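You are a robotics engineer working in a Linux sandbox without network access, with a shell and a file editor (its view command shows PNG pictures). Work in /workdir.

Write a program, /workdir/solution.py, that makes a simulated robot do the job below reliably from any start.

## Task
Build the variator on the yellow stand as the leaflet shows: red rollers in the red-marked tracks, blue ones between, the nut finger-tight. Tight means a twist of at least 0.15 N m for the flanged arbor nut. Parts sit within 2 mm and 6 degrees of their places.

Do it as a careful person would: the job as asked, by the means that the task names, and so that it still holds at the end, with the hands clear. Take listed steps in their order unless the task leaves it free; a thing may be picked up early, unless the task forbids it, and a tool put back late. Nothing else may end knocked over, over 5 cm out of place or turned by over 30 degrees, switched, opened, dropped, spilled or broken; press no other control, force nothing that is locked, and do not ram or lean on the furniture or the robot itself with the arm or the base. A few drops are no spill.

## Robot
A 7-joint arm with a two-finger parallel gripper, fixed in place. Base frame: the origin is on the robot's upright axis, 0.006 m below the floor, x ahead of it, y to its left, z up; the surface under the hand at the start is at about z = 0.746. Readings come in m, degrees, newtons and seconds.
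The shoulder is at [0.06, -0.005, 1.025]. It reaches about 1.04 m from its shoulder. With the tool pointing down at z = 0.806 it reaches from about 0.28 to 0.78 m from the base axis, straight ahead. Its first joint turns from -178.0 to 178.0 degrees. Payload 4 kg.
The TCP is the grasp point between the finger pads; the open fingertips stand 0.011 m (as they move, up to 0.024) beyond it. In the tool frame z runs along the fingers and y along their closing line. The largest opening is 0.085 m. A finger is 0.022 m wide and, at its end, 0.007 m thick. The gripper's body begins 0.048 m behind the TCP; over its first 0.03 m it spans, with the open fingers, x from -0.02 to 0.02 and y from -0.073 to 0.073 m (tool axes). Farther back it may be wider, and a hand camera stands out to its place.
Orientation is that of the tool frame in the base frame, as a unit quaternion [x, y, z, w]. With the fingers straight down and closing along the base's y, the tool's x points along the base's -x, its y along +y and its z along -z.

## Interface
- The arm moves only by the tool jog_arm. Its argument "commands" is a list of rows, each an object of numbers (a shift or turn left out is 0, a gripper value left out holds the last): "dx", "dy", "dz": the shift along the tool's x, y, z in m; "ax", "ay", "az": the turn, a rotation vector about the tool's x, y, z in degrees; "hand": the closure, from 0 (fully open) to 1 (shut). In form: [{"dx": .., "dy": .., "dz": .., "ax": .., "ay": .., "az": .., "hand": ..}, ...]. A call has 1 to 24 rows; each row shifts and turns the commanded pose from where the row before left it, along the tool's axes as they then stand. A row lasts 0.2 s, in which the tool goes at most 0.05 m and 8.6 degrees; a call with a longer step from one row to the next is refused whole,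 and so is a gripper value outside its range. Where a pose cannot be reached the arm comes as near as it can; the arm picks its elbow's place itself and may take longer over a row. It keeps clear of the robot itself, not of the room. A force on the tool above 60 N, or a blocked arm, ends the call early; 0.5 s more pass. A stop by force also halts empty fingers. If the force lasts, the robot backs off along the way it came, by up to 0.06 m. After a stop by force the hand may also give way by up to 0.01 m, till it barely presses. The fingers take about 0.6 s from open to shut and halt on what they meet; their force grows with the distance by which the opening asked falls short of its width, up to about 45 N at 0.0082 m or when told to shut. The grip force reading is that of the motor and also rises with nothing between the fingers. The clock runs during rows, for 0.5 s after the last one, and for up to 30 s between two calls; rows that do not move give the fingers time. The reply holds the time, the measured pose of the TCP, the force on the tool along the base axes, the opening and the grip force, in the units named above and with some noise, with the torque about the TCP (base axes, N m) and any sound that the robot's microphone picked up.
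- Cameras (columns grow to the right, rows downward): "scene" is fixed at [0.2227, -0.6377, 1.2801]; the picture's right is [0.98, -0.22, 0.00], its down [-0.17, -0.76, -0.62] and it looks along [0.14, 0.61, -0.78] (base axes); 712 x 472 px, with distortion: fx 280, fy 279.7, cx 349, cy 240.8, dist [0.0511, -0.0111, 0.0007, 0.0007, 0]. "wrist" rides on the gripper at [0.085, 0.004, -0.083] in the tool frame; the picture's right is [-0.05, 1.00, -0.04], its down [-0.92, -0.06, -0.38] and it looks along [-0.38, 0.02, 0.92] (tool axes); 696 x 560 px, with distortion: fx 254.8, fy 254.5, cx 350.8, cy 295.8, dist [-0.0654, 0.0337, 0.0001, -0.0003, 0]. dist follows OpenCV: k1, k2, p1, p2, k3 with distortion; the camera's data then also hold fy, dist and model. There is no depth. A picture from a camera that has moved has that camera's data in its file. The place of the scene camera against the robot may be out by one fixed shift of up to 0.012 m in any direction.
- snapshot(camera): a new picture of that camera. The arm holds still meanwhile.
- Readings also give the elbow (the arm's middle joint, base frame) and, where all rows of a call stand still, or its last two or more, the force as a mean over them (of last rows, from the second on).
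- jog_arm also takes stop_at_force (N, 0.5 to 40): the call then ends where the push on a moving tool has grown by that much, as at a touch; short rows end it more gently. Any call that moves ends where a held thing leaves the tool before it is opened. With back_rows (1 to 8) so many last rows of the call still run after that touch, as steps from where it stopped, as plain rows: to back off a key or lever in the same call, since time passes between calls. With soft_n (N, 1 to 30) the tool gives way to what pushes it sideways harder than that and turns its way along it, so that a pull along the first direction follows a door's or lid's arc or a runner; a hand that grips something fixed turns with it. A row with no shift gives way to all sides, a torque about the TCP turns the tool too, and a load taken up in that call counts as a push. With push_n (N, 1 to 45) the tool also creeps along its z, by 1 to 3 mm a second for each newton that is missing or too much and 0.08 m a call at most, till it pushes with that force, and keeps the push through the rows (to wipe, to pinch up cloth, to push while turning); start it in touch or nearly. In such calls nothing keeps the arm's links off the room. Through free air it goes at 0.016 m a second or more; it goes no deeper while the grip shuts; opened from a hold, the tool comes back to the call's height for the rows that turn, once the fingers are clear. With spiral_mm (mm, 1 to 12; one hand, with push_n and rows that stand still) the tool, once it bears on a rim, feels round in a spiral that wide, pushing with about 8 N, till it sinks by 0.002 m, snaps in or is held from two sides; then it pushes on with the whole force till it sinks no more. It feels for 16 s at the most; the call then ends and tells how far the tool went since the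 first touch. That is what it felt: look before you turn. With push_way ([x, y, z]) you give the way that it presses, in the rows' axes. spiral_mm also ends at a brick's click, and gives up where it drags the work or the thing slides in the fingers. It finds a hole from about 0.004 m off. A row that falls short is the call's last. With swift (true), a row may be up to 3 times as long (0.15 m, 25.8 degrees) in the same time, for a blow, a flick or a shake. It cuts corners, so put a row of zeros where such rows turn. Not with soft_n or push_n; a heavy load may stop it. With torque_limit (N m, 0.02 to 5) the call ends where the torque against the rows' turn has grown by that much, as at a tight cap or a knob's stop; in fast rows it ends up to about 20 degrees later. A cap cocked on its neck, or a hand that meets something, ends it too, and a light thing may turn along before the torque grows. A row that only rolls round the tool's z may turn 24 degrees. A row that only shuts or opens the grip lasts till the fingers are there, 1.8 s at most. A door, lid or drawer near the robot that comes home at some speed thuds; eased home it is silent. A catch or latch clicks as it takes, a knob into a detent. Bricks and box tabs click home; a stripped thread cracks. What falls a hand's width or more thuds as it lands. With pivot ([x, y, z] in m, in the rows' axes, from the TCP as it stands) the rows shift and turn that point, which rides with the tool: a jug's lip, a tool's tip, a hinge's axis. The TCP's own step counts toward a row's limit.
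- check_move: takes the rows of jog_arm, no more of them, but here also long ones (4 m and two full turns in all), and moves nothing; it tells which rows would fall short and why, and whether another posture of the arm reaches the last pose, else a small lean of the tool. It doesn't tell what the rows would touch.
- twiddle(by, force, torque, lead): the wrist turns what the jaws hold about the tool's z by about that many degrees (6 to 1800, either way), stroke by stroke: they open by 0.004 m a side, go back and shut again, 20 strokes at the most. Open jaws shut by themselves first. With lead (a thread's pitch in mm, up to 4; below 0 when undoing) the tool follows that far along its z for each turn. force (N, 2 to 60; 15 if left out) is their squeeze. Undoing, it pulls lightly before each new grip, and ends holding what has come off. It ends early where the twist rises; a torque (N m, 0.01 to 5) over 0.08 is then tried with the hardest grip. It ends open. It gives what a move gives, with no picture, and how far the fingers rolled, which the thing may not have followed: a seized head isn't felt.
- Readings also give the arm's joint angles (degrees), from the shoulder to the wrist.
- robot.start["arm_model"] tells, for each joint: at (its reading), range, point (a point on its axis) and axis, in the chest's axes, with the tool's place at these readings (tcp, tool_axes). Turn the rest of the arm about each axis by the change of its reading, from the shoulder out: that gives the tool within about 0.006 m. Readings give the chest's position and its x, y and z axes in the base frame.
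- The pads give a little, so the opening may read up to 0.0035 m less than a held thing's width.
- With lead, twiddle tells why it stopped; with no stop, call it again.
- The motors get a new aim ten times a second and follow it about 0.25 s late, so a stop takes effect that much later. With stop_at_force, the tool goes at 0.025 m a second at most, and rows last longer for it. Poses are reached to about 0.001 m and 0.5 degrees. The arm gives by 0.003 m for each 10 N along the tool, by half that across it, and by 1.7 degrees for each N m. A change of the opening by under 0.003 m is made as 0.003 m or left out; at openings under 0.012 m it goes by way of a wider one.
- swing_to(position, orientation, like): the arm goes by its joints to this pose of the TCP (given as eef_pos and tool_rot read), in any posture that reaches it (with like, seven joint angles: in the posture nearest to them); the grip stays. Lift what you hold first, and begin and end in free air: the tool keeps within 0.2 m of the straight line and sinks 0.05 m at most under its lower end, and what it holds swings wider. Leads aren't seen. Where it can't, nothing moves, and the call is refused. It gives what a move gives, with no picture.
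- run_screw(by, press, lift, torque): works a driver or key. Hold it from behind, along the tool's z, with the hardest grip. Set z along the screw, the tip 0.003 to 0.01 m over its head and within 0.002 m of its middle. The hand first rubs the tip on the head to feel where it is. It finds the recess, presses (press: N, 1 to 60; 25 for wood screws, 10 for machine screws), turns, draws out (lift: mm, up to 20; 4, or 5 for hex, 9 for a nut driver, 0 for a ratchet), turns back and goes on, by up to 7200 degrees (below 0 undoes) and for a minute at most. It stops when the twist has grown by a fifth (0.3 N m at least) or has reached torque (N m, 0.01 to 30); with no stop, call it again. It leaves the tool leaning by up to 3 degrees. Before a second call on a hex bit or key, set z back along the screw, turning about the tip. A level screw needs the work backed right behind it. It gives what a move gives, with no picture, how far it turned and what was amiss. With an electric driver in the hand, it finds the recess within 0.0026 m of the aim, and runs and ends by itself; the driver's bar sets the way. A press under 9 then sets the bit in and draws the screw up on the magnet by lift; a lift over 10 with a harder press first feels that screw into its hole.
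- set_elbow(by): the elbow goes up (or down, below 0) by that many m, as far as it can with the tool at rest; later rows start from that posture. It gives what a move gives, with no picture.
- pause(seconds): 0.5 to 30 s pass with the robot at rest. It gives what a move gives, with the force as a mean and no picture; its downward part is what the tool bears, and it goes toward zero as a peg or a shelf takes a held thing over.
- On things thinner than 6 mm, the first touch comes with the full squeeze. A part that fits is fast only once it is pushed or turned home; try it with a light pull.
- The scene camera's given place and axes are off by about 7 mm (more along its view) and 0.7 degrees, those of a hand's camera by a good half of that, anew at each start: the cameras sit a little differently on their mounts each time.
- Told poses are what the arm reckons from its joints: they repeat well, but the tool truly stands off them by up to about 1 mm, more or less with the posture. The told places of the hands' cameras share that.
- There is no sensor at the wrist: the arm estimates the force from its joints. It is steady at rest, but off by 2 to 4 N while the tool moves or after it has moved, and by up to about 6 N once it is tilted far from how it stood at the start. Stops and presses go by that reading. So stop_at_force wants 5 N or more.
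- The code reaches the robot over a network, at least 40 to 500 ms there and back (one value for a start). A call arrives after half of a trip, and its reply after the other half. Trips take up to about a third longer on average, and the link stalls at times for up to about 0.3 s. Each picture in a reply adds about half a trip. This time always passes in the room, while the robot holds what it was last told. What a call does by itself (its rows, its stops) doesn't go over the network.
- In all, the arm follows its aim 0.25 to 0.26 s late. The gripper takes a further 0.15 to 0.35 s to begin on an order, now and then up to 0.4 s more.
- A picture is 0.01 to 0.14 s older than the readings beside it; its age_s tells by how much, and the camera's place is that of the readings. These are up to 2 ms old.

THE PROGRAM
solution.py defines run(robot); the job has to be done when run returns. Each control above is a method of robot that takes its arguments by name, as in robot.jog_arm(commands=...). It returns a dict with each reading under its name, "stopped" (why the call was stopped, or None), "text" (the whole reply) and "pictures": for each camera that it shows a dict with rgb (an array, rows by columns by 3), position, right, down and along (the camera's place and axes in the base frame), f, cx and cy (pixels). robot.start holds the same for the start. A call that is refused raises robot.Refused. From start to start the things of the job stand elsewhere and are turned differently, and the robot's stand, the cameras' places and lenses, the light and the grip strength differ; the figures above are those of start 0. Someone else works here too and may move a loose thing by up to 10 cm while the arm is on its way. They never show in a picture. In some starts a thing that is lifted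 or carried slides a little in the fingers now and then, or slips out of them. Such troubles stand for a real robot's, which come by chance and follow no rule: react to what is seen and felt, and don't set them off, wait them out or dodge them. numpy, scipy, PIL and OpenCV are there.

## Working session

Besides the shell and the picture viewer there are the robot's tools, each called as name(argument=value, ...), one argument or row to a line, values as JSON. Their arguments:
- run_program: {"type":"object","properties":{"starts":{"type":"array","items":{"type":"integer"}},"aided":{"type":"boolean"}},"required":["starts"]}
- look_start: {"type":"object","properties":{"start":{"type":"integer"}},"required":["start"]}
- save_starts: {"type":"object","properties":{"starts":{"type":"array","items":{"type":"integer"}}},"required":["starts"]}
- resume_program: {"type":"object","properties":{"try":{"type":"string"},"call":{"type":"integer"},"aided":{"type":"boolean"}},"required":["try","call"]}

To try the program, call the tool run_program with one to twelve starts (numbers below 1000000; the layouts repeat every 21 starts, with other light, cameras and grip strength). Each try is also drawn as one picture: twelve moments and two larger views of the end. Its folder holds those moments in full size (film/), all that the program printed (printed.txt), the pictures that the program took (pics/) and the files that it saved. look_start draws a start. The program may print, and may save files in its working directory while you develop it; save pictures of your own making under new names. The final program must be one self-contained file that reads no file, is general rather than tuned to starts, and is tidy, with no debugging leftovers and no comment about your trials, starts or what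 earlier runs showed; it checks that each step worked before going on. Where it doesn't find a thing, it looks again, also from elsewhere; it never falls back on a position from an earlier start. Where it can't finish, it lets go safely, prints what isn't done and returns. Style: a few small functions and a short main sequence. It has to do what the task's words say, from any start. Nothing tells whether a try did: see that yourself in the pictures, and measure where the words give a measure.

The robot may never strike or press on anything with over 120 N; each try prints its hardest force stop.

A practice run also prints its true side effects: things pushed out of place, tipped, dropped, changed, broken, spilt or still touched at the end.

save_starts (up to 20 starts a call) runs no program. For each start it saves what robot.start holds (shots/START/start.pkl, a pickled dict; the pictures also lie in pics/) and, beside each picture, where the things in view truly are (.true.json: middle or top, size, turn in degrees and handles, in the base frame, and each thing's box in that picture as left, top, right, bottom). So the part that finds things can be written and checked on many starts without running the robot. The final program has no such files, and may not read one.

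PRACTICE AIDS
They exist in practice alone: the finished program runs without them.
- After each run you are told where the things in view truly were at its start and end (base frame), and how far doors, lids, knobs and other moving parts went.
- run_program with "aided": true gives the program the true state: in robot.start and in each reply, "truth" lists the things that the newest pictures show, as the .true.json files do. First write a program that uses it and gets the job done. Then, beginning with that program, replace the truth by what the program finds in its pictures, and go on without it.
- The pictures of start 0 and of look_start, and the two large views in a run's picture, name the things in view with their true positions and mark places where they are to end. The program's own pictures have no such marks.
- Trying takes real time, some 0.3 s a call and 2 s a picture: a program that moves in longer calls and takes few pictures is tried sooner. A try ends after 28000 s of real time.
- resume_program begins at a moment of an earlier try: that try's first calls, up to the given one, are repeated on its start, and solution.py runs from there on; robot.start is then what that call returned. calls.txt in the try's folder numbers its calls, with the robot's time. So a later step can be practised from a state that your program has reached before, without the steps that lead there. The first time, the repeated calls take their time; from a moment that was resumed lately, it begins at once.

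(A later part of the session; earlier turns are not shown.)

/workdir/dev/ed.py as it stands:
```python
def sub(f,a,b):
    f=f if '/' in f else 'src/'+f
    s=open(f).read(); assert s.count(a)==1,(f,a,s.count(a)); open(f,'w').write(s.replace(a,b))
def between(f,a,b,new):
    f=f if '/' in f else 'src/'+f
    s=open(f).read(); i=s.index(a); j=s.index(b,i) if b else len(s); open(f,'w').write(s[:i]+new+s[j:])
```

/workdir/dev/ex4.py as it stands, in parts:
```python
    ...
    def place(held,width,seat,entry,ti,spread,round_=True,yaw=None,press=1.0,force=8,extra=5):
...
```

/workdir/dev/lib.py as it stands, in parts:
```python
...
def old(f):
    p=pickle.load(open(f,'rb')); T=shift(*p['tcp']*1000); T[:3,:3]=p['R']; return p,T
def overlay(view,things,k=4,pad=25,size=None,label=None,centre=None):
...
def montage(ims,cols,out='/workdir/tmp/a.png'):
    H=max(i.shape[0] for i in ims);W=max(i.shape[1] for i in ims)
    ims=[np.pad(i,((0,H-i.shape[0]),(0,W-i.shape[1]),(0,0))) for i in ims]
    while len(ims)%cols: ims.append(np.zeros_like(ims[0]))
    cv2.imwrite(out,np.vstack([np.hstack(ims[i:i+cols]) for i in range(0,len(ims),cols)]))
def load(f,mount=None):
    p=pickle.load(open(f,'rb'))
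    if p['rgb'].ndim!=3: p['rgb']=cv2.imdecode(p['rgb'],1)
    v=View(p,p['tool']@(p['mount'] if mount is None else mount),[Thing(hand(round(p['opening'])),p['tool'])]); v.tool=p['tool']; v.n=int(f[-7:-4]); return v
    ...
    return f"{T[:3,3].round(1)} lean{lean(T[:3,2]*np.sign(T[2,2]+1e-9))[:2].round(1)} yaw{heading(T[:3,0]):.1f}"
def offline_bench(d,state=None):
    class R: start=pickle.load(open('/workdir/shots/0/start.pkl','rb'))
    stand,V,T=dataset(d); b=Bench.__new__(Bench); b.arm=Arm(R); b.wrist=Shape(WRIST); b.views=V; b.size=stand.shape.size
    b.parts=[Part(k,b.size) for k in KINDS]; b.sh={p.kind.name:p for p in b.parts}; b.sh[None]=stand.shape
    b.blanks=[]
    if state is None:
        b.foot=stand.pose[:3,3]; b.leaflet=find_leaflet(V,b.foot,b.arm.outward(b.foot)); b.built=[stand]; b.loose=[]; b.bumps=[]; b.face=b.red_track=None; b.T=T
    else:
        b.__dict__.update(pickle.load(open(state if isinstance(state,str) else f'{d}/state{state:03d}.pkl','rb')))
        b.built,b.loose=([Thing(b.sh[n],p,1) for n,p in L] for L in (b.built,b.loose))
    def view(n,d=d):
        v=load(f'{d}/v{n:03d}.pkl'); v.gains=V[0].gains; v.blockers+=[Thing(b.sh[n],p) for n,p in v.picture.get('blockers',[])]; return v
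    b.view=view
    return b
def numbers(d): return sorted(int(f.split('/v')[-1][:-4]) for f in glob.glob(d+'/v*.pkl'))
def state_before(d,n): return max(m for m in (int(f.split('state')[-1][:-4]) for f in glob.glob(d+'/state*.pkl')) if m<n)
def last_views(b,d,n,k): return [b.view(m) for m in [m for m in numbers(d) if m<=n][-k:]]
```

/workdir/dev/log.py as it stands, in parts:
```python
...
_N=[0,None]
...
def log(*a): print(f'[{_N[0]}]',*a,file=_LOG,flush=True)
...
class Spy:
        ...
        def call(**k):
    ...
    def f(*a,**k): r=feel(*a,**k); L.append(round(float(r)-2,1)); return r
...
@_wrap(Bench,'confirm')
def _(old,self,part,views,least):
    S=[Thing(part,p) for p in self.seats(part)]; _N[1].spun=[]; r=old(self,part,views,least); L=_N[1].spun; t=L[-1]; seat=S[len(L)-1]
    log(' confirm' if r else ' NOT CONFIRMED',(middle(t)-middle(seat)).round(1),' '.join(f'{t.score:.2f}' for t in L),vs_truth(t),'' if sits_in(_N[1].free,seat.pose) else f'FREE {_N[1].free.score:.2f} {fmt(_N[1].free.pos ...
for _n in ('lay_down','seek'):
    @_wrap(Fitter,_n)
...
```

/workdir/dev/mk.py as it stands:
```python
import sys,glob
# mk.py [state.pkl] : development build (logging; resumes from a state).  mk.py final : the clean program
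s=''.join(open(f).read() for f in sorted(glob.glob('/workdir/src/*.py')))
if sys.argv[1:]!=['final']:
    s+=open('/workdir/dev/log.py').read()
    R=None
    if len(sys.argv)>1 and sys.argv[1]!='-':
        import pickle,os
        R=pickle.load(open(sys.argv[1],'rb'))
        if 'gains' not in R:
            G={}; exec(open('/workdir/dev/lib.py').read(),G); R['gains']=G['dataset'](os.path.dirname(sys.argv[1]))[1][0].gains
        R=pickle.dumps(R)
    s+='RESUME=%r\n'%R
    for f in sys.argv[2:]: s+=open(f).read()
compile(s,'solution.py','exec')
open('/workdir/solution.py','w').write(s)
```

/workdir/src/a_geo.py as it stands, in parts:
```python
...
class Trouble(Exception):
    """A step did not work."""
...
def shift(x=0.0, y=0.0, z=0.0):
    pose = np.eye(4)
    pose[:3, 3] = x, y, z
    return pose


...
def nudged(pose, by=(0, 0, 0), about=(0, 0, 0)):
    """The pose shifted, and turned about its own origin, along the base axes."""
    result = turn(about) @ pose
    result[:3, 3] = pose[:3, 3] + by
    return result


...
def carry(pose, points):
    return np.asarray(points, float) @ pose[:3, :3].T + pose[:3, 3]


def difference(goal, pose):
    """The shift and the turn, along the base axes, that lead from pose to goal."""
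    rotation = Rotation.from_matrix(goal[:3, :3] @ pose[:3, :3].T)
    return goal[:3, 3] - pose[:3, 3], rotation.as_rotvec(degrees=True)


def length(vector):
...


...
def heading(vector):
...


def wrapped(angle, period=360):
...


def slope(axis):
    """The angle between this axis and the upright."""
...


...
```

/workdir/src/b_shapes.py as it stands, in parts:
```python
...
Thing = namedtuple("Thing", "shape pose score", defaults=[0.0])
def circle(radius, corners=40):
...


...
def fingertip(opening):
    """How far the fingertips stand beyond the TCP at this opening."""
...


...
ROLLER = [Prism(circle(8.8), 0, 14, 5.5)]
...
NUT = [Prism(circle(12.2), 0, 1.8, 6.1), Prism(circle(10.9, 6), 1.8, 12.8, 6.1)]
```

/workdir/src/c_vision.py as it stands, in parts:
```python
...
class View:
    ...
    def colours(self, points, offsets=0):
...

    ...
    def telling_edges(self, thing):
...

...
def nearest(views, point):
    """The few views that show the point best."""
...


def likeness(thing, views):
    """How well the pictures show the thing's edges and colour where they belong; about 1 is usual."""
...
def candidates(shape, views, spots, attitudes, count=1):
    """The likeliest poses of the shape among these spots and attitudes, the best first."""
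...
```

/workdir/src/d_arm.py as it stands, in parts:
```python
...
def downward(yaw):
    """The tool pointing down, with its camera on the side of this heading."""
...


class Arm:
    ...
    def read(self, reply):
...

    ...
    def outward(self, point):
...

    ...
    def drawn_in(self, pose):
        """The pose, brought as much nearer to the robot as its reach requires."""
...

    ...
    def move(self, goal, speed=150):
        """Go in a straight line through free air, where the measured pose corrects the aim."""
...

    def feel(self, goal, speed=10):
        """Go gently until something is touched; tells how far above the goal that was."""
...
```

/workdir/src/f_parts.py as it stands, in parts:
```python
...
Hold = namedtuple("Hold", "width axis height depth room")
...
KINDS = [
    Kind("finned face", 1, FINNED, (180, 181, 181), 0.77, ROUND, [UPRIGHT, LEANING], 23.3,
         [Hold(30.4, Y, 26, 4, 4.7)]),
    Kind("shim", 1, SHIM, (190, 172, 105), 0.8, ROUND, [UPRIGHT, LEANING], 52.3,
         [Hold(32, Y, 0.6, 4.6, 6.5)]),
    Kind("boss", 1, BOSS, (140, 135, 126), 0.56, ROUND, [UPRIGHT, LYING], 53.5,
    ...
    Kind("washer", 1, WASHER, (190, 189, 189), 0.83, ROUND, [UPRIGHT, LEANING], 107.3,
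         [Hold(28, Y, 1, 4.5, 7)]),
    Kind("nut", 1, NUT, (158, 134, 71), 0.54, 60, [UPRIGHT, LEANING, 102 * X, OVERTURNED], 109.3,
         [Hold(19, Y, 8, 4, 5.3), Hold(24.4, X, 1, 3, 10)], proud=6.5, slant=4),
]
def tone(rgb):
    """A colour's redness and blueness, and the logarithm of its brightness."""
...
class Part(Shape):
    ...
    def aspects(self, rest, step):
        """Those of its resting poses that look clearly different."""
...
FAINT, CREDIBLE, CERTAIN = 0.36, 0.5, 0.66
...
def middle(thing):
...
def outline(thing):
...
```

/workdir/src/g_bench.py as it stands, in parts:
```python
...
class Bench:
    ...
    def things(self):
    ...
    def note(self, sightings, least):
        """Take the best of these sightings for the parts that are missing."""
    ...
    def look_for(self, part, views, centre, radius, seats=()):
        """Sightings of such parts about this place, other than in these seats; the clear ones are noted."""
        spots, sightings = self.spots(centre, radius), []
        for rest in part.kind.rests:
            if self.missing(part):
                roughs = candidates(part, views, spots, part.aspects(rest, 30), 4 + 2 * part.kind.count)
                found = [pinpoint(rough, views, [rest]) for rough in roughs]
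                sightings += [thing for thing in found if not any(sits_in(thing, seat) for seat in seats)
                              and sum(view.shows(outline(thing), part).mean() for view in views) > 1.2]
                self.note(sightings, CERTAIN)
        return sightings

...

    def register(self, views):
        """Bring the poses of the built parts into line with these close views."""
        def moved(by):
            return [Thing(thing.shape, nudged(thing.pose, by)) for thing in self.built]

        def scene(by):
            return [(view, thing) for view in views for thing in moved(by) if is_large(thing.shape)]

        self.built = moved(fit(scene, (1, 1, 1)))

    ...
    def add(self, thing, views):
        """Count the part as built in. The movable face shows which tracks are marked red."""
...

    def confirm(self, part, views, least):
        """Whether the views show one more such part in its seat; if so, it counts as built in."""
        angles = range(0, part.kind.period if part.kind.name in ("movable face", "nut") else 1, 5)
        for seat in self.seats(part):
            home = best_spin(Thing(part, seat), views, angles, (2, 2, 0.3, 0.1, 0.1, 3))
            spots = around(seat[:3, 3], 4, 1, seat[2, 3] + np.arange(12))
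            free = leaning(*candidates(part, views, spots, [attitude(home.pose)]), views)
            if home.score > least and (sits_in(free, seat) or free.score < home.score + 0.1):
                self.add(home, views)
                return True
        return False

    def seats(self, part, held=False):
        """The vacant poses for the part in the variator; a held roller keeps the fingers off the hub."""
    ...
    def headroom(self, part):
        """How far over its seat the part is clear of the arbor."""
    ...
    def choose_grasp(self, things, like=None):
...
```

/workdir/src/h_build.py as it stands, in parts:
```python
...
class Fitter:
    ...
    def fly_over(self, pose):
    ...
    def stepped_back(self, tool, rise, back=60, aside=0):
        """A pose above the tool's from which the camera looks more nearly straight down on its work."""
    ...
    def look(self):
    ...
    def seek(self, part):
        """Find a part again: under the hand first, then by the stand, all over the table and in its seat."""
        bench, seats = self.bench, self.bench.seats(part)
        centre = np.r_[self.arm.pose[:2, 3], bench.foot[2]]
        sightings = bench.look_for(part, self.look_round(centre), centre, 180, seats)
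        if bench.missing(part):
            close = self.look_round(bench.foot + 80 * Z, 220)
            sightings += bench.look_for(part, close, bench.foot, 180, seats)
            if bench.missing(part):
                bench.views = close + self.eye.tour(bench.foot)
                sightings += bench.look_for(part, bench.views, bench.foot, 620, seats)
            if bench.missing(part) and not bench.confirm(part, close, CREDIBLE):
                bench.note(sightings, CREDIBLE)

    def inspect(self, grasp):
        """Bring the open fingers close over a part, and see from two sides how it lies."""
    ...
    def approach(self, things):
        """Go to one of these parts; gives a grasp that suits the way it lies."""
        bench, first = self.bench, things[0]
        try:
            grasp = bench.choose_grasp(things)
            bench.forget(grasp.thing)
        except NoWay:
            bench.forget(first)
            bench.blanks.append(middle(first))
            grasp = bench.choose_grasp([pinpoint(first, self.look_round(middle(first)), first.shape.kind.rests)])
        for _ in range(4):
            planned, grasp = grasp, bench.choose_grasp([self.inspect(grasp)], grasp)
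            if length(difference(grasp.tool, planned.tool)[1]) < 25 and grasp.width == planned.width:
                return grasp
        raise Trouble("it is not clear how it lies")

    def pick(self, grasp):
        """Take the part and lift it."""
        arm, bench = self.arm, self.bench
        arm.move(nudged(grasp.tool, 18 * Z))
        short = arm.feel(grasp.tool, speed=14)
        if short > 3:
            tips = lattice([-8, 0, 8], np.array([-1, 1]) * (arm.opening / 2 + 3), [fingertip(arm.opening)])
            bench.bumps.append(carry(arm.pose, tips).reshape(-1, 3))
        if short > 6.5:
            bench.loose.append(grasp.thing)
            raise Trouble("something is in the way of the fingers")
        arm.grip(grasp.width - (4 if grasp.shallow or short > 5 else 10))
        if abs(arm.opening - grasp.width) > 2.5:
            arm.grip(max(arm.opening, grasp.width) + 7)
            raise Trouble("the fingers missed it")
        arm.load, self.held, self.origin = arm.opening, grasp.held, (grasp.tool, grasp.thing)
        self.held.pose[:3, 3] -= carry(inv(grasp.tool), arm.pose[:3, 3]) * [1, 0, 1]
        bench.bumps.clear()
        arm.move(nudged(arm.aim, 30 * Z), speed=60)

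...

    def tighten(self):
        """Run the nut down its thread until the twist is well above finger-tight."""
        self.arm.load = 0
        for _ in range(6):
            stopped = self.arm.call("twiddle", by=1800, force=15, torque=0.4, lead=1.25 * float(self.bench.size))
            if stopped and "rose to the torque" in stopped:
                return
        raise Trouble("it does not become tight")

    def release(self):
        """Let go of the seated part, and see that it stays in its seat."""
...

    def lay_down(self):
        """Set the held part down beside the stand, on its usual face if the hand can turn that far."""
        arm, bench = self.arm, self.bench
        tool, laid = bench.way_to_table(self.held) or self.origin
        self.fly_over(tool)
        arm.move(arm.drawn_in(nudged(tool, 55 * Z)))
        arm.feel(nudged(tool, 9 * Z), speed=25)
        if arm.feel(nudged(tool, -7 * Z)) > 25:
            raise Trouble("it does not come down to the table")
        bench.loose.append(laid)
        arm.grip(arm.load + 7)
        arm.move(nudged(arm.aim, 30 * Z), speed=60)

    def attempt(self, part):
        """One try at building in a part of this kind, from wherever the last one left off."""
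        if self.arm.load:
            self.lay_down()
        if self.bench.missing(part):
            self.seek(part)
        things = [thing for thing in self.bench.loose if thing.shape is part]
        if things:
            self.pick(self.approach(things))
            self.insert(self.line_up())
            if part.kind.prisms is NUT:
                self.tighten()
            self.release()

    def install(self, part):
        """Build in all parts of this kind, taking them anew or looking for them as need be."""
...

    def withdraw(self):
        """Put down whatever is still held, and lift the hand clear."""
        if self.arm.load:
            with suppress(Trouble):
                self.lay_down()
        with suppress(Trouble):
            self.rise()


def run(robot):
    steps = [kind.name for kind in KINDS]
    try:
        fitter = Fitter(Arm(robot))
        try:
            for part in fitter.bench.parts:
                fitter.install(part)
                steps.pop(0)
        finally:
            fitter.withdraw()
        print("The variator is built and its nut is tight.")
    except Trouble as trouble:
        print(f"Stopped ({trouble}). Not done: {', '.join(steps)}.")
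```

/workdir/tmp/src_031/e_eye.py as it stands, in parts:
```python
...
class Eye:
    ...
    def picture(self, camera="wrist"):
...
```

```bash
cd /workdir && cat > tmp/t21.py <<'E'
exec(open('/workdir/dev/lib.py').read())
import re
for d in sorted(glob.glob('runs/02[5-9]*')+glob.glob('runs/033*')):
    try: L=open(d+'/log.txt').read().split('\n')
    except: continue
    part=None; ev=[]
    for l in L:
        w=l.split()
        if len(w)<2: continue
        if w[1]=='ATTEMPT': part=w[2]
        if part in('ramp','slide') and w[1] in('insert','hold','face'): ev.append((int(w[0][1:-1]),part[0]+' '+(' '.join(w[1:]) if w[1]=='insert' else 'err'+w[-3] if w[1]=='face' and part=='ramp' else 'hold'+re.findall(r'\[([^\]]*)\]',l)[2].split()[2] if w[1]=='hold' else '')))
    if not ev: continue
    last=None
    for n in numbers(d):
        if ev[0][0]-1<=n<=ev[-1][0]+8:
            T=pickle.load(open(f'{d}/v{n:03d}.pkl','rb'))['truth']; r=[t['yaw'] for t in T if t['name'][:5]=='notch']; m=[t['yaw'] for t in T if t['name'][:5]=='movab']
            if r and m:
                e=wrapped(r[0]-m[0],120)
                if e!=last: ev.append((n+.5,f'<{e:.0f}>')); last=e
    if last is not None: print(d[5:],*[e for n,e in sorted(ev) if len(e)>2])
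E
python3 tmp/t21.py | cut -c1-330;  grep -E '^\[(41[0-9]|42[0-9])\]' runs/033_start96/log.txt | tr -s ' ' | sed 's/ M \[.*w / w /; s/q347.*t / t /' | cut -c1-150
```

```text
027_start67 r hold-0.1 <0> r insert [-0.5] s insert [-3.4] s insert [-2.8] s insert [-1.8]
027_start69 r hold0.2 <-1> r insert [-0.7] <0> s insert [-2.2] s insert [10.0, 10.4, 10.5, 10.0, 10.1, 10.3, 10.3, 10.2, -1.2] s insert [11.8, 11.5, 11.6, 11.4, 11.1, 11.2, 11.5, 11.1, 11.3, 11.3, 11.4, 11.1, 11.6, -0.9]
027_start70 r hold-0.3 <2> r insert [-0.9] <0> s insert [-2.0] s insert [9.2, 8.5, 6.5, 8.4, 5.8, 4.8, 5.5, 5.1, 3.6, 3.1, 3.2, 3.2, 3.8, 3.4, 3.9, 3.8] s insert [8.4, 8.5, 9.0, 8.6, 9.0, 8.6, 8.8, 8.5, 8.7, 8.7, 9.3, 8.7, 9.0, 9.1, 4.9, 4.8] s insert [-2.4] s insert [-1.2]
027_start72 r hold0.3 <1> r insert [-0.4] <0> s insert [-0.7] s insert [-2.5] s insert [-2.1]
027_start73 r hold0.3 <2> r insert [0.5] <0> s insert [-1.5] s insert [-1.5]
028_start68 r err0.1 r hold-0.1 <0> r insert [-0.8] s insert [-1.5] s insert [-1.4]
028_start74 r err0.5 r hold0. <2> r insert [-0.4] <0> s insert [-1.3] s insert [-2.2]
033_start100 r err-0.6 r hold0. <3> r insert [-0.6] <1> s insert [-0.5] s insert [7.5, 8.0, 8.5, -1.4] s insert [-1.9]
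033_start96 r err-0.1 r hold0.2 <4> r insert [1.0] s insert [0.9] s insert [-2.1] s insert [-1.9] s insert [-2.1]
033_start97 r err0.7 r hold3.2 <-4> r insert [-0.3] <0> s insert [-3.4] s insert [-0.9] s insert [-0.9]
033_start98 r err-0.4 r hold0.2 <4> r insert [0.8] <-2> s insert [-1.6] s insert [-2.0] s insert [-1.3]
033_start99 r err0.1 r hold-0.1 <1> r insert [5.1, -1.0] <0> s insert [-1.6] s insert [-2.7] s insert [-2.8]
[410] grasp slide guide 1.02 [ 444. -502.4 91.2] r633 t0 truth[ 0.7 -0.9 -1.1] t7 | tilt -0 yaw -27 w 15.9 0s
[411] jog_arm 1 [ 443.5 -501.9 871.1] F [-0.4, 0.5, 0.1] w 22.4 0.1  t 779.4 
[412] jog_arm 7 {'stop_at_force': 7} [ 443.7 -502.4 854.1] F [0.6, -1.1, 1.9] w 22.4 0.1  t 781.5 
[413] jog_arm 1 [ 443.5 -502.4 854.1] F [0.5, -0.3, 1.4] w 16.1 43.6  t 782.8 
[414] jog_arm 3 [ 443.5 -501.9 883.7] F [-1.4, -0.3, -0.3] w 16.1 43.6  t 784.0 
[415] jog_arm 2 [ 443.6 -501.9 938.9] F [0.6, 0.6, 0.4] w 16.1 43.6  t 785.1 
[416] swing_to 0 [ 436.9 -443.3 939.4] F [1.4, -2.5, -0.5] w 16.1 44.1  t 786.7 
[418] jog_arm 5 [ 444.9 -503. 903.2] F [0.8, 0.6, 0.0] w 16.1 43.9  t 788.7 
[419] register [-0.1 0.3 0.1]
[419] face [-0.2 0.1 0.1] [-0. 0. 2.] 0.49 err 0.1 spin 0.2
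[420] jog_arm 1 [ 443.5 -502.9 902.9] F [0.4, -0.3, -0.5] w 16.1 43.6  t 790.4 
[421] jog_arm 24 {'stop_at_force': 7} [ 443.3 -502.6 854.5] F [-0.3, -1.0, 1.8] w 16.1 43.5  t 795.9 
[422] jog_arm 3 {'stop_at_force': 7} [ 443.4 -502.5 849. ] F [1.1, -1.8, 3.2] w 16.1 43.6  t 797.2 
[422] insert [-2.1]
[423] jog_arm 1 [ 443.3 -502. 849. ] F [1.3, -1.3, 1.4] w 20.0 0.0  t 798.8 
[424] jog_arm 3 [ 442.8 -502.2 873.3] F [0.5, -0.1, -0.1] w 20.0 0.1  t 800.0 
[426] jog_arm 1 [ 442.8 -502.4 900.7] F [1.6, -1.1, 0.1] w 20.0 0.1  t 801.2 
[427] jog_arm 2 [ 469.5 -452.2 911. ] F [-0.2, 1.0, 0.8] w 20.0 0.1  t 802.3 
[429] jog_arm 3 [ 391.9 -410. 911.4] F [-0.3, 0.9, 2.0] w 20.0 0.1  t 803.9 
```

```bash
cd /workdir && cp -r src tmp/src_033 && cat > tmp/e.py <<'E'
exec(open('/workdir/dev/ed.py').read())
sub('f_parts.py','[Hold(32, Y, 0.6, 4.6, 6.5)]),','[Hold(32, Y, 0.6, 4.6, 6.5)], proud=5),')
sub('f_parts.py','[Hold(28, Y, 1, 4.5, 7)]),','[Hold(28, Y, 1, 4.5, 7)], proud=2),')
sub('f_parts.py','OVERTURNED], 109.3,','OVERTURNED], 109.3 + THREAD,')
sub('f_parts.py',', proud=6.5, slant=4),',', slant=20),')
sub('f_parts.py','''180 * Y

KINDS''','''180 * Y
THREAD, PITCH = 7, 1.25

KINDS''')
sub('g_bench.py','''                self.add(home, views)
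                return True
''','''                self.add(home, views)
                return True
            self.note([free], CREDIBLE)
''')
sub('g_bench.py','''    def confirm(self, part, views, least):
        """Whether the views show one more such part in its seat; if so, it counts as built in."""''','''    def confirm(self, part, seats, views, least=FAINT):
        """Whether the views show such a part in one of these seats; if so, it counts as built in."""''')
sub('g_bench.py','        for seat in self.seats(part):\n            home','        for seat in seats:\n            home')
sub('g_bench.py','''    def register(self''','''    def overhangs(self, thing):
        """Whether the part lies on a board with its middle out over the edge."""
        def ground(centre, radius):
            ring = centre + np.c_[circle(radius, 40), np.zeros(40)]
            return np.median([tone(view.colours(ring))[:, :2] for view in nearest(self.views, centre)], 0)

        foot = np.r_[middle(thing)[:2], outline(thing)[:, 2].min()]
        bare = length(ground(foot, 22) - np.median(ground(self.foot, 110), 0)) < 0.12
        return foot[2] > self.foot[2] + 5 and 0.46 < bare.mean() < 0.9

    def register(self''')
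sub('h_build.py','bench.confirm(part, close, CREDIBLE)','bench.confirm(part, seats, close, CREDIBLE)')
between('h_build.py','        for _ in range(4):\n            planned','    def pick(','''        for _ in range(3):
            planned, grasp = grasp, bench.choose_grasp([self.inspect(grasp)], grasp)
            if length(difference(grasp.tool, planned.tool)[1]) < 25 and grasp.width == planned.width:
                return grasp
        return grasp._replace(tool=nudged(grasp.tool, middle(self.inspect(grasp)) - middle(grasp.thing)))

''')
between('h_build.py','    def tighten(self','    def lay_down','''    def release(self, part):
        """Let go of the seated part, and draw back; gives views of it."""
        arm = self.arm
        if arm.load:
            arm.grip(arm.load + 4)
        arm.move(nudged(arm.aim, 25 * Z), speed=60)
        views = [self.look()]
        arm.move(arm.drawn_in(nudged(arm.aim, max(self.bench.headroom(part) - 25, 0) * Z)))
        for viewpoint in [self.stepped_back(arm.aim, 10, *way) for way in ((45, 35), (100, -35))]:
            arm.move(viewpoint)
            views.append(self.look())
        return views

''')
sub('h_build.py','''            if part.kind.prisms is NUT:
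                self.tighten()
            self.release()
''','''            if not self.bench.confirm(part, self.bench.seats(part), self.release(part)):
                raise Trouble("it does not lie in its seat")
''')
sub('h_build.py','''    def attempt(self''','''    def secure(self):
        """Move any roller that might roll off its board's edge to a safe place."""
        for thing in list(self.bench.loose):
            if thing.shape.kind.prisms is ROLLER and self.bench.overhangs(thing) and not self.arm.load:
                with suppress(Trouble):
                    self.pick(self.approach([thing]))
                    self.lay_down()

    def attempt(self''')
sub('h_build.py','''    def withdraw(self''','''    def run_down(self, nut):
        """Twiddle the nut, following it down its thread; tells whether the twist rose well above finger-tight."""
        arm, size = self.arm, float(self.bench.size)
        width, out = nut.shape.kind.holds[0].width * size, heading(arm.outward(middle(nut)))
        grip = nut.pose[:3, 3] + (fingertip(width) + 4.5) * Z
        self.fly_over(shift(*grip) @ downward(out + wrapped(heading(nut.pose[:, 0]) - out, 60)))
        for share in (0, 0.5, 1, 1, 1, 1):
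            arm.grip(width + 11)
            arm.feel(shift(*grip - share * THREAD * size * Z) @ downward(heading(arm.pose[:, 0])), speed=20)
            stopped = arm.call("twiddle", by=1800, force=15, torque=0.4, lead=PITCH * size)
            if share == 1 and "rose to the torque" in (stopped or ""):
                return True
        arm.grip(width + 11)
        return False

    def tighten(self):
        """Tighten the nut, and see that it has come down on the washer."""
        nut = self.bench.built.pop()
        seat = nudged(self.bench.seats(nut.shape)[0], -THREAD * self.bench.size * Z)
        for _ in range(3):
            with suppress(Trouble):
                if self.run_down(nut) and self.bench.confirm(nut.shape, [seat], self.release(nut.shape)):
                    return
        raise Trouble("the nut does not become tight")

    def withdraw(self''')
sub('h_build.py','steps = [kind.name for kind in KINDS]','steps = [kind.name for kind in KINDS] + ["tightening"]')
sub('h_build.py','''            for part in fitter.bench.parts:
                fitter.install(part)
                steps.pop(0)
''','''            fitter.secure()
            for part in fitter.bench.parts:
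                fitter.install(part)
                steps.pop(0)
            fitter.tighten()
''')
sub('dev/log.py','''def _(old,self,part,views,least):
    S=[Thing(part,p) for p in self.seats(part)]; _N[1].spun=[]; r=old(self,part,views,least)''','''def _(old,self,part,seats,*a):
    S=[Thing(part,p) for p in seats]; _N[1].spun=[]; r=old(self,part,seats,*a)''')
sub('dev/log.py',"for _n in ('lay_down','seek'):","for _n in ('lay_down','seek','run_down'):")
E
python3 tmp/e.py; cat > tmp/t22.py <<'E'
exec(open('/workdir/dev/lib.py').read())
for d in sorted(glob.glob('runs/02[7-9]*')+glob.glob('runs/03*')):
    try: b=offline_bench(d,min(int(f.split('state')[-1][:-4]) for f in glob.glob(d+'/state*.pkl')))
    except Exception as e: continue
    def ground(centre, radius):
        ring = centre + np.c_[circle(radius, 40), np.zeros(40)]
        return np.median([tone(view.colours(ring))[:, :2] for view in nearest(b.views, centre)], 0)
    row=[]
    for t in b.loose:
        if t.shape.kind.prisms is ROLLER:
            foot = np.r_[middle(t)[:2], outline(t)[:, 2].min()]
            dd=length(ground(foot, 22) - np.median(ground(b.foot, 110), 0))
            row.append(f"{(dd<.12).mean():.2f}{'*' if b.overhangs(t) else ''}")
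    print(d,int(d.split('start')[1])%21,*row,'wood',np.median(dd).round(2),'table',np.median(ground(b.foot, 110), 0))
E
python3 tmp/t22.py; ls runs/033_start98/state* | tail -2
```

```text
runs/027_start67 4 0.00 0.00 0.00 0.00 0.00 0.00 wood 0.26 table [-0.06  0.  ]
runs/027_start69 6 0.33 0.00 0.60 0.00 0.00 0.00 wood 0.29 table [-0.08  0.01]
runs/027_start70 7 0.00 0.00 0.00 0.00 0.00 0.00 wood 0.31 table [-0.05  0.01]
runs/027_start72 9 0.33 0.00 0.33 0.00 0.00 0.00 wood 0.23 table [-0.06 -0.  ]
runs/027_start73 10 0.00 0.00 0.00 0.00 0.00 0.35 wood 0.26 table [-0.08 -0.01]
runs/028_start65 2 0.00 0.00 0.00 0.00 0.00 0.42 wood 0.28 table [-0.05  0.01]
runs/028_start68 5 0.00 0.00 0.00 0.00 0.35 0.35 wood 0.35 table [-0.09  0.01]
runs/028_start71 8 0.00 0.00 0.28 0.00 0.00 0.00 wood 0.29 table [-0.08 -0.03]
runs/028_start74 11 0.00 0.00 0.00 0.00 0.00 0.00 wood 0.28 table [-0.08 -0.04]
runs/028_start75 12 0.00 0.00 0.00 0.00 0.00 0.00 wood 0.32 table [-0.06  0.02]
runs/031_start76 13 0.00 0.00 0.00 0.00 0.00 0.00 wood 0.28 table [-0.1  -0.04]
runs/031_start77 14 0.00 0.12 0.00 0.00 0.00 0.00 wood 0.29 table [-0.05  0.02]
runs/031_start78 15 0.00 0.15 0.00 0.00 0.00 0.30 wood 0.33 table [-0.07  0.03]
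runs/031_start79 16 0.00 0.00 0.00 0.00 0.30 0.53* wood 0.08 table [-0.06  0.  ]
runs/031_start80 17 0.20 0.00 0.00 0.25 0.00 0.00 wood 0.31 table [-0.08 -0.02]
runs/032_start76 13 0.00 0.00 0.00 0.00 0.00 0.00 wood 0.28 table [-0.1  -0.04]
runs/032_start78 15 0.00 0.00 0.15 0.00 0.00 0.30 wood 0.33 table [-0.07  0.03]
runs/032_start79 16 0.00 0.00 0.00 0.00 0.30 0.53* wood 0.08 table [-0.06  0.  ]
runs/032_start81 18 0.00 0.00 0.00 0.17 0.00 0.00 wood 0.35 table [-0.06  0.04]
runs/033_start100 16 0.00 0.00 0.00 0.00 0.53* 0.28 wood 0.32 table [-0.06  0.01]
runs/033_start96 12 0.00 0.00 0.00 0.00 0.00 0.00 wood 0.31 table [-0.06  0.  ]
runs/033_start97 13 0.00 0.05 0.00 0.00 0.00 0.00 wood 0.26 table [-0.07 -0.02]
runs/033_start98 14 0.00 0.12 0.00 0.03 0.00 0.00 wood 0.26 table [-0.05 -0.02]
runs/033_start99 15 0.00 0.15 0.00 0.00 0.00 0.35 wood 0.27 table [-0.08 -0.01]
runs/033_start98/state450.pkl
runs/033_start98/state483.pkl
```

```bash
cd /workdir && python3 dev/mk.py runs/033_start98/state483.pkl && sed -n '482,485p' runs/033_start98/calls.txt | cut -c1-100
```

```text
482 856.5 s jog_arm
483 856.8 s snapshot
484 858.4 s jog_arm
485 860.8 s swing_to
```

resume_program(
  try="033_start98",
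  call=483,
  aided=true,
)

```text
start 98: the program ran to its end; ended at 1137 s after 54 calls; force stops 0; side effects: none; picture: runs/034_start98/film.png
truly, at the start (base frame, m): finned drive face middle [0.675, -0.373, 0.752], turned 159.0 degrees; brass shim middle [0.121, -0.519, 0.75], turned 42.0 degrees; long sliding boss middle [0.463, -0.216, 0.759], turned -129.0 degrees; movable drive face middle [0.474, -0.369, 0.759], turned 82.0 degrees; red weight roller middle [0.243, -0.608, 0.749], turned 50.0 degrees; blue weight roller middle [0.154, -0.704, 0.749], turned 120.0 degrees; red weight roller middle [0.174, -0.653, 0.749], turned -70.0 degrees; blue weight roller middle [0.157, -0.587, 0.749], turned 89.0 degrees; red weight roller middle [0.194, -0.607, 0.749], turned 58.0 degrees; blue weight roller middle [0.233, -0.662, 0.749], turned -151.0 degrees; notched ramp plate middle [0.553, -0.209, 0.756], turned -120.0 degrees; slide guide middle [0.144, -0.621, 0.747], turned 178.0 degrees; slide guide middle [0.246, -0.57, 0.739], turned 0.0 degrees; slide guide middle [0.126, -0.48, 0.747], turned -28.0 degrees; short spacer collar middle [0.086, -0.631, 0.746], turned 152.0 degrees; arbor washer middle [0.031, -0.614, 0.75], turned -127.0 degrees
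truly, at the end (base frame, m): finned drive face middle [0.373, -0.517, 0.767], turned 132.0 degrees; movable drive face middle [0.373, -0.518, 0.801], turned 103.0 degrees; notched ramp plate middle [0.373, -0.517, 0.815], turned -138.0 degrees; slide guide middle [0.364, -0.476, 0.815], turned 103.0 degrees; slide guide middle [0.341, -0.547, 0.815], turned -137.0 degrees; slide guide middle [0.413, -0.53, 0.815], turned -17.0 degrees; short spacer collar middle [0.373, -0.517, 0.827], turned 178.0 degrees; arbor washer middle [0.373, -0.518, 0.834], turned -95.0 degrees; flanged arbor nut middle [0.373, -0.517, 0.841], turned 111.0 degrees; variator arbor middle [0.373, -0.517, 0.789], turned -129.0 degrees; roller board middle [0.132, -0.628, 0.742], turned -133.0 degrees; variator leaflet middle [0.529, -0.674, 0.865], turned -137.0 degrees; pulley board middle [0.517, -0.289, 0.746], turned -163.0 degrees
The variator is built and its nut is tight.
```

```bash
cd /workdir && cat runs/034_start98/log.txt | tr -s ' ' | sed 's/{.*}//; s/q347.*t [0-9.]*//' | cut -c1-200 | tail -42; ls runs/034_start98 | grep -v pkl
```

```text
[499] swing_to 0 [ 352.7 -461.2 931.4] F [-1.2, 0.2, -0.4] M [-0.21, -0.11, 0.06] w 17.9 25.6  
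[501] jog_arm 5 [ 372.9 -517.6 885.8] F [0.2, 0.7, 0.5] M [-0.32, 0.23, 0.08] w 17.9 24.5  
[502] register [-0.8 0.5 -0.7]
[502] face [-0.2 0.1 0.1] [0. 0. 0.2] 0.70 err 0.0 spin -7.1
[502] hold [-0.9 -0.2 0. ] [-0. -1.6 0. ] 0.71 
[503] jog_arm 1 [ 372.9 -516.8 886. ] F [-1.1, 1.2, -0.5] M [-0.38, -0.03, 0.1] w 17.9 25.3  
[504] jog_arm 10  [ 373.3 -516.3 871.8] F [0.1, -0.3, -0.3] M [-0.14, 0.22, 0.16] w 17.9 24.8  STOP
[505] jog_arm 1 [ 372.9 -518. 876.3] F [1.5, 1.7, -0.1] M [-0.37, 0.52, -0.04] w 17.9 24.8  
[506] jog_arm 5  [ 373. -516.8 871.8] F [0.2, 0.8, 0.8] M [-0.05, 0.3, 0.06] w 17.9 25.2  STOP
[507] jog_arm 1 [ 374.1 -518.2 876.1] F [-1.1, 0.3, -1.1] M [-0.07, 0.23, -0.15] w 17.9 25.2  
[508] jog_arm 5  [ 373.9 -518.7 873.6] F [-1.0, -0.6, 0.1] M [0.19, 0.15, -0.02] w 17.9 25.0  STOP
[509] jog_arm 1 [ 372.1 -515.9 877.6] F [-1.2, -1.0, -2.3] M [0.18, 0.02, -0.13] w 17.9 24.6  
[510] jog_arm 6  [ 373.4 -516.1 869.7] F [1.7, -0.1, 0.3] M [-0.02, 0.34, 0.06] w 17.9 24.7  STOP
[510] insert [3.3, 3.3, 5.1, 1.2]
[511] jog_arm 1 [ 372.3 -516.3 869.7] F [-0.4, -0.1, 0.3] M [0.02, 0.0, -0.02] w 22.1 0.1  
[512] jog_arm 3 [ 372.8 -516.1 895.4] F [-1.2, -1.1, -1.3] M [0.12, -0.1, -0.06] w 22.4 0.2  
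[514] jog_arm 1 [ 372.8 -516.3 894.7] F [-1.3, -1.1, -1.7] M [0.13, -0.11, -0.08] w 22.4 0.1  
[515] jog_arm 2 [ 388.8 -461.7 904.6] F [-1.7, 0.5, -0.8] M [-0.21, -0.28, -0.07] w 22.1 0.0  
[517] jog_arm 3 [ 303.7 -435.4 904.3] F [0.2, 0.4, -3.2] M [0.05, 0.06, 0.01] w 22.1 0.0  
[518] confirm [0.1 0.2 0.9] 1.01 
[518] RUN_DOWN
[519] jog_arm 1 [ 303.9 -435.4 931.1] F [0.7, -0.1, -0.7] M [-0.07, 0.11, -0.06] w 22.4 0.2  
[520] swing_to 0 [ 373.3 -515.6 930.7] F [-1.9, 0.1, -2.4] M [-0.18, -0.3, -0.07] w 22.1 0.0  
[521] jog_arm 1 [ 373.2 -515.9 932. ] F [-0.8, 0.5, -1.0] M [-0.24, -0.13, -0.12] w 29.1 0.0  
[522] jog_arm 16  [ 373.1 -516. 870.4] F [1.0, -0.2, -0.5] M [-0.2, 0.27, 0.11] w 29.1 0.1  
[523] twiddle 0  [ 373.8 -516.2 868.3] F [-0.6, 0.1, -0.7] M [-0.05, 0.03, 0.02] w 28.0 0.1  
[523] TEXT twiddle ['fingers rolled: 890.0', 'strokes: 6']
[524] jog_arm 1 [ 373.8 -516.2 868.3] F [-0.8, 0.5, -0.8] M [-0.1, 0.0, 0.03] w 28.0 0.2  
[525] jog_arm 1  [ 373.3 -515.9 866.9] F [0.2, 0.0, 2.0] M [0.04, 0.02, 0.07] w 28.0 0.1  
[526] twiddle 0  [ 373.5 -515.9 865.4] F [0.6, -0.2, 0.1] M [-0.07, 0.01, 0.15] w 28.0 0.0  
[526] TEXT twiddle ['fingers rolled: 910.0', 'strokes: 6']
[527] jog_arm 1 [ 373.5 -515.9 865.4] F [0.5, -0.2, 0.0] M [-0.07, 0.03, 0.16] w 28.0 0.0  
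[528] jog_arm 1  [ 373. -515.9 863.4] F [0.1, 0.3, 0.8] M [-0.04, -0.09, 0.12] w 28.0 0.1  
[529] twiddle 0  [ 373.8 -516. 860.9] F [1.0, 0.4, 1.7] M [-0.28, 0.19, 0.07] w 27.7 0.1  STOP
[529] TEXT twiddle ['fingers rolled: 578.0', 'strokes: 7', 'stopped: the twist at the wrist rose to the torque asked for']
[530] jog_arm 3 [ 373.6 -516. 886.6] F [0.5, 1.5, -0.2] M [-0.33, 0.16, -0.11] w 27.7 0.1  
[532] jog_arm 1 [ 373.6 -515.9 886.1] F [0.4, 1.6, -0.1] M [-0.34, 0.16, -0.1] w 27.7 0.1  
[533] jog_arm 2 [ 344.8 -466.9 895.5] F [-1.5, -2.4, -0.3] M [0.37, -0.28, -0.11] w 27.7 0.0  
[535] jog_arm 3 [ 267.6 -511.6 896.2] F [0.5, -0.6, -0.3] M [-0.03, 0.07, 0.06] w 27.7 0.0  
[536] confirm [ 0. -0.1 0.1] 1.11 
[537] jog_arm 2 [ 267.7 -511.4 931.7] F [-1.5, -0.3, -1.8] M [-0.13, -0.1, 0.02] w 27.7 0.0  
[537] END cpu 7 mem 171
calls.txt
film
film.png
log.txt
pics
printed.txt
solution.py
```

```bash
cd /workdir && cat > tmp/e.py <<'E'
exec(open('/workdir/dev/ed.py').read())
sub('f_parts.py','THREAD, PITCH = 7, 1.25','THREAD, PITCH = 7.7, 1.25')
sub('h_build.py','''        for share in (0, 0.5, 1, 1, 1, 1):''','''        for share in (0, 0.35, 0.7, 0.7, 0.8, 0.9):''')
sub('h_build.py','if share == 1 and','if share > 0.5 and')
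sub('g_bench.py','''                roughs = candidates(part, views, spots, part.aspects(rest, 30), 4 + 2 * part.kind.count)
''','''                roughs = candidates(part, views, spots, part.aspects(rest, 20), 30)
                roughs = sorted(roughs, key=self.plausibility, reverse=True)[:4 + 2 * part.kind.count]
''')
E
python3 tmp/e.py; cat tmp/t12.py; cat dev/survey_test.py; grep -h FOUND runs/03[12]*/log.txt | wc -l
```

```text
exec(open('/workdir/dev/lib.py').read())
cv2.setNumThreads(1)
for d,n,k,name,c in (('028_start74',654,3,'slide guide',(470,-337)),('028_start74',736,3,'slide guide',(470,-337)),('028_start71',194,3,'boss',(278,-299)),('028_start71',217,11,'boss',(278,-299)),('028_start75',216,3,'boss',(490,-384)),('028_start75',223,3,'boss',(490,-384)),('028_start65',80,3,'finned face',(850,-145))):
    d='runs/'+d; b=offline_bench(d,state_before(d,n)); p=b.sh[name]; V=last_views(b,d,n,k); m=len(b.loose); t0=time.time(); b.blanks=[]
    S=b.look_for(p,V,np.r_[c,b.foot[2]]+[31,20,0],180,b.seats(p))
    print(d,n,[(round(t.score,2),middle(t).round()) for t in b.loose[m:]],'|',[(round(float(t.score),2),int(length(middle(t)[:2]-c))) for t in sorted(S,key=lambda t:-t.score)[:4]],round(time.time()-t0))
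for d,n,name,c in (('028_start71',224,'boss',(278,-299)),('028_start71',232,'boss',(278,-299)),('028_start75',246,'boss',(490,-384)),('028_start75',284,'boss',(490,-384))):
    d='runs/'+d; b=offline_bench(d,state_before(d,n)); p=b.sh[name]; V=last_views(b,d,n,2)
    t=pinpoint(Thing(p,shift(*c,b.foot[2])@p.resting(LYING,[0])[0]),V,p.kind.rests); print(d,n,round(t.score,2),middle(t)-b.foot*Z,[round(likeness(t,[v]),2) for v in V])
exec(open('/workdir/dev/lib.py').read())
cv2.setNumThreads(1)
NAMES=dict(finned='finned',shim='brass',boss='long',movable='movable',red='red',blue='blue',ramp='notched',slide='slide',collar='short',washer='arbor w',nut='flanged')
D={}
for d in sorted(glob.glob('runs/*')):
    if glob.glob(d+'/cal.pkl') and d>'runs/016': D[int(d.split('start')[1])]=d
for s in sorted(D)[int(sys.argv[1])::int(sys.argv[2])]:
    d=D[s]; t0=time.time(); b=offline_bench(d)
    for part in sorted(b.parts,key=lambda p:-p.radius-p.height): b.note(b.look_for(part,b.views,b.foot,560),CREDIBLE)
    T=[t for v in b.views for t in v.picture.get('truth') or []]; row=[]
    for p in b.parts:
        L=[t for t in b.loose if t.shape is p]; C=[np.array(t['centre'])*1000 for t in T if t['name'].startswith(NAMES[p.kind.name.split()[0]])]
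        err=max([min(length(c-middle(t)) for c in C) for t in L]) if C and L else 0
        row.append(f"{min([t.score for t in L] or [0]):.2f}"+('M' if b.missing(p) else '')+(f'!{err:.0f}' if err>4 else ''))
    print(f'{s:3d}',*row,f'{time.time()-t0:.0f}s',flush=True)
69
```

```bash
cd /workdir && cat > dev/drop_test.py <<'E'
exec(open('/workdir/dev/lib.py').read())
cv2.setNumThreads(1)
import re
NAMES=dict(boss='long',slide='slide',collar='short',nut='flanged')
cases=[]
for d in sorted(glob.glob('runs/03[12]*')):
    for l in open(d+'/log.txt'):
        w=l.split()
        if w[1:2]==['ATTEMPT']: name=' '.join(w[2:])
        if w[1:2]==['FOUND'] and name=='slide guide': cases.append((d,int(w[0][1:-1]),name))
cases+=[('runs/028_start74',654,'slide guide'),('runs/028_start74',736,'slide guide')]
done=set(); k=0
for d,n,name in cases:
    b=offline_bench(d,state_before(d,n)); p=b.sh[name]; V=last_views(b,d,n,3); m=len(b.loose); b.blanks=[]
    T=[t for v in V for t in v.picture['truth'] if t['name'].startswith(NAMES[name.split()[0]]) and all(length(np.array(t['centre'])*1000-middle(o))>6 for o in b.things() if o.shape is p)]
    if not T: continue
    c=np.array(T[0]['centre'])*1000; key=(d,*(c/6).round())
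    if key in done: continue
    done.add(key); k+=1
    if k%int(sys.argv[2])!=int(sys.argv[1]): continue
    t0=time.time(); S=b.look_for(p,V,np.r_[c[:2],b.foot[2]]+[31,20,0],180,b.seats(p) if b.face else [])
    b.note(S,CREDIBLE)
    print(d[5:],n,'t',T[0]['tilt'],'z',round(c[2]-b.foot[2]),[(round(float(t.score),2),int(length(middle(t)-c)),int(slope(t.pose[:3,2]))) for t in b.loose[m:]],'|',[(round(float(t.score),2),int(length(middle(t)-c))) for t in sorted(S,key=lambda t:-t.score) if all(length(middle(t)-middle(o))>9 for o in b.loose[:m])][:4],round(time.time()-t0),flush=True)
E
(python3 dev/drop_test.py 0 2 > tmp/o1.txt 2>&1 & python3 dev/drop_test.py 1 2 > tmp/o2.txt 2>&1; wait); cat tmp/o1.txt tmp/o2.txt
```

```text
Still running in the background as job /tmp/bash_jobs.1000/8f43b2efa4d3 (pid 11125).bash: 11130 Killed                     python3 dev/drop_test.py 1 2 > tmp/o2.txt 2>&1
```

```bash
cd /workdir && kill -- -$(cat /tmp/bash_jobs.1000/8f43b2efa4d3/pid); cat tmp/o1.txt tmp/o2.txt; sed -i 's/^def offline_bench(d,state=None):/def offline_bench(d,state=None):\n    __import__("gc").collect()/' dev/lib.py; nohup sh -c 'python3 dev/drop_test.py 0 2 > tmp/o1.txt 2>&1 & python3 dev/drop_test.py 1 2 > tmp/o2.txt 2>&1; wait' >/dev/null 2>&1 & sleep 240; free -m
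```

```text
031_start78 188 t 180 z 7 [(1.18, 372, 34)] | [(1.18, 372), (0.89, 239), (0.83, 354), (0.79, 2)] 11
031_start79 247 t 90 z 6 [(0.78, 377, 33)] | [(0.78, 377), (0.44, 6), (0.33, 224), (0.25, 313)] 10
031_start79 345 t 90 z 6 [(0.72, 0, 90)] | [(0.72, 0), (0.47, 1), (0.37, 254), (0.35, 219)] 32
031_start79 407 t 90 z 8 [(0.67, 1, 90)] | [(0.67, 1), (0.64, 0), (0.38, 251), (0.37, 254)] 18
032_start76 190 t 90 z 6 [(0.95, 477, 27)] | [(1.07, 365), (0.95, 477), (0.95, 330), (0.89, 363)] 11
032_start76 283 t 90 z 6 [(0.8, 517, 31)] | [(1.0, 526), (0.85, 350), (0.8, 517), (0.72, 520)] 9
032_start78 276 t 0 z 7 [(0.86, 1, 0)] | [(0.91, 466), (0.86, 1), (0.42, 458), (0.38, 437)] 7
032_start78 375 t 90 z 6 [(1.12, 279, 53)] | [(1.12, 279), (0.52, 3), (0.51, 467), (0.51, 466)] 437
032_start81 116 t 0 z 15 [(0.85, 0, 0)] | [(0.85, 0), (0.68, 385), (0.64, 424), (0.52, 478)] 13
032_start81 192 t 90 z 6 [(0.87, 0, 90)] | [(0.87, 0), (0.51, 2), (0.41, 327), (0.4, 347)] 21
028_start74 654 t 90 z 6 [] | [(0.5, 83), (0.5, 82), (0.49, 82), (0.49, 139)] 66
031_start76 116 t 180 z 7 [(1.11, 332, 42)] | [(1.11, 332), (0.81, 2), (0.73, 521), (0.53, 419)] 9
031_start79 205 t 90 z 14 [(0.98, 466, 27)] | [(0.98, 466), (0.9, 451), (0.64, 384), (0.35, 466)] 12
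031_start79 303 t 90 z 6 [(0.92, 363, 34)] | [(0.92, 363), (0.82, 370), (0.37, 281), (0.35, 165)] 10
031_start79 368 t 90 z 8 [(0.92, 0, 89)] | [(0.92, 0), (0.64, 0), (0.63, 2), (0.45, 314)] 37
031_start80 116 t 180 z 7 [(1.1, 444, 26)] | [(1.1, 444), (0.75, 1), (0.66, 256), (0.52, 431)] 9
032_start76 232 t 90 z 8 [(0.93, 237, 29)] | [(0.93, 237), (0.83, 244), (0.82, 238), (0.8, 239)] 10
032_start78 261 t 56 z 8 [(1.06, 503, 25)] | [(1.06, 503), (0.64, 2), (0.54, 1), (0.45, 513)] 8
032_start78 299 t 71 z 16 [(1.06, 385, 48)] | [(1.06, 385), (1.05, 593), (0.36, 582), (0.32, 114)] 10
               total        used        free      shared  buff/cache   available
Mem:            3984        1120        2692          13         397        2864
Swap:              0           0           0bash: kill: (-11125) - No such process
```

```bash
cd /workdir && pkill -f drop_test; cat > tmp/t23.py <<'E'
exec(open('/workdir/dev/lib.py').read())
ims=[]
for d,n in (('031_start78',188),('031_start76',116),('032_start78',261),('032_start76',190)):
    d='runs/'+d; b=offline_bench(d,state_before(d,n)); p=b.sh['slide guide']; V=last_views(b,d,n,3); m=len(b.loose)
    c=np.mean([carry(v.pose,320*Z) for v in V],0); c[2]=b.foot[2]
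    S=b.look_for(p,V,c,180); t=max(S,key=lambda t:t.score); print(middle(t)-b.foot*Z,t.score,[[len(e) for e in v.telling_edges(t)] for v in V],[round(likeness(t,[v]),2) for v in V],len(nearest(V,middle(t))))
    ims+=[overlay(v,t,pad=25,size=280) for v in V]
montage(ims,3)
E
python3 tmp/t23.py
```

```text
[570.79 158.14  31.79] 1.181231246410814 [[17, 61], [42, 57], [16, 50]] [np.float64(0.8), np.float64(1.09), np.float64(0.77)] 3
[ 589.02 -360.29   21.59] 1.1594706746650074 [[39, 61], [22, 61], [20, 53]] [np.float64(1.08), np.float64(0.86), np.float64(0.84)] 3
[588.8  255.74  31.57] 1.1548377111165744 [[3, 18], [42, 59], [5, 21]] [np.float64(0.3), np.float64(1.15), np.float64(0.42)] 1
[ 608.08 -331.27   32.77] 1.0722039400909271 [[42, 48], [42, 54], [20, 48]] [np.float64(1.02), np.float64(1.05), np.float64(0.48)] 3
```

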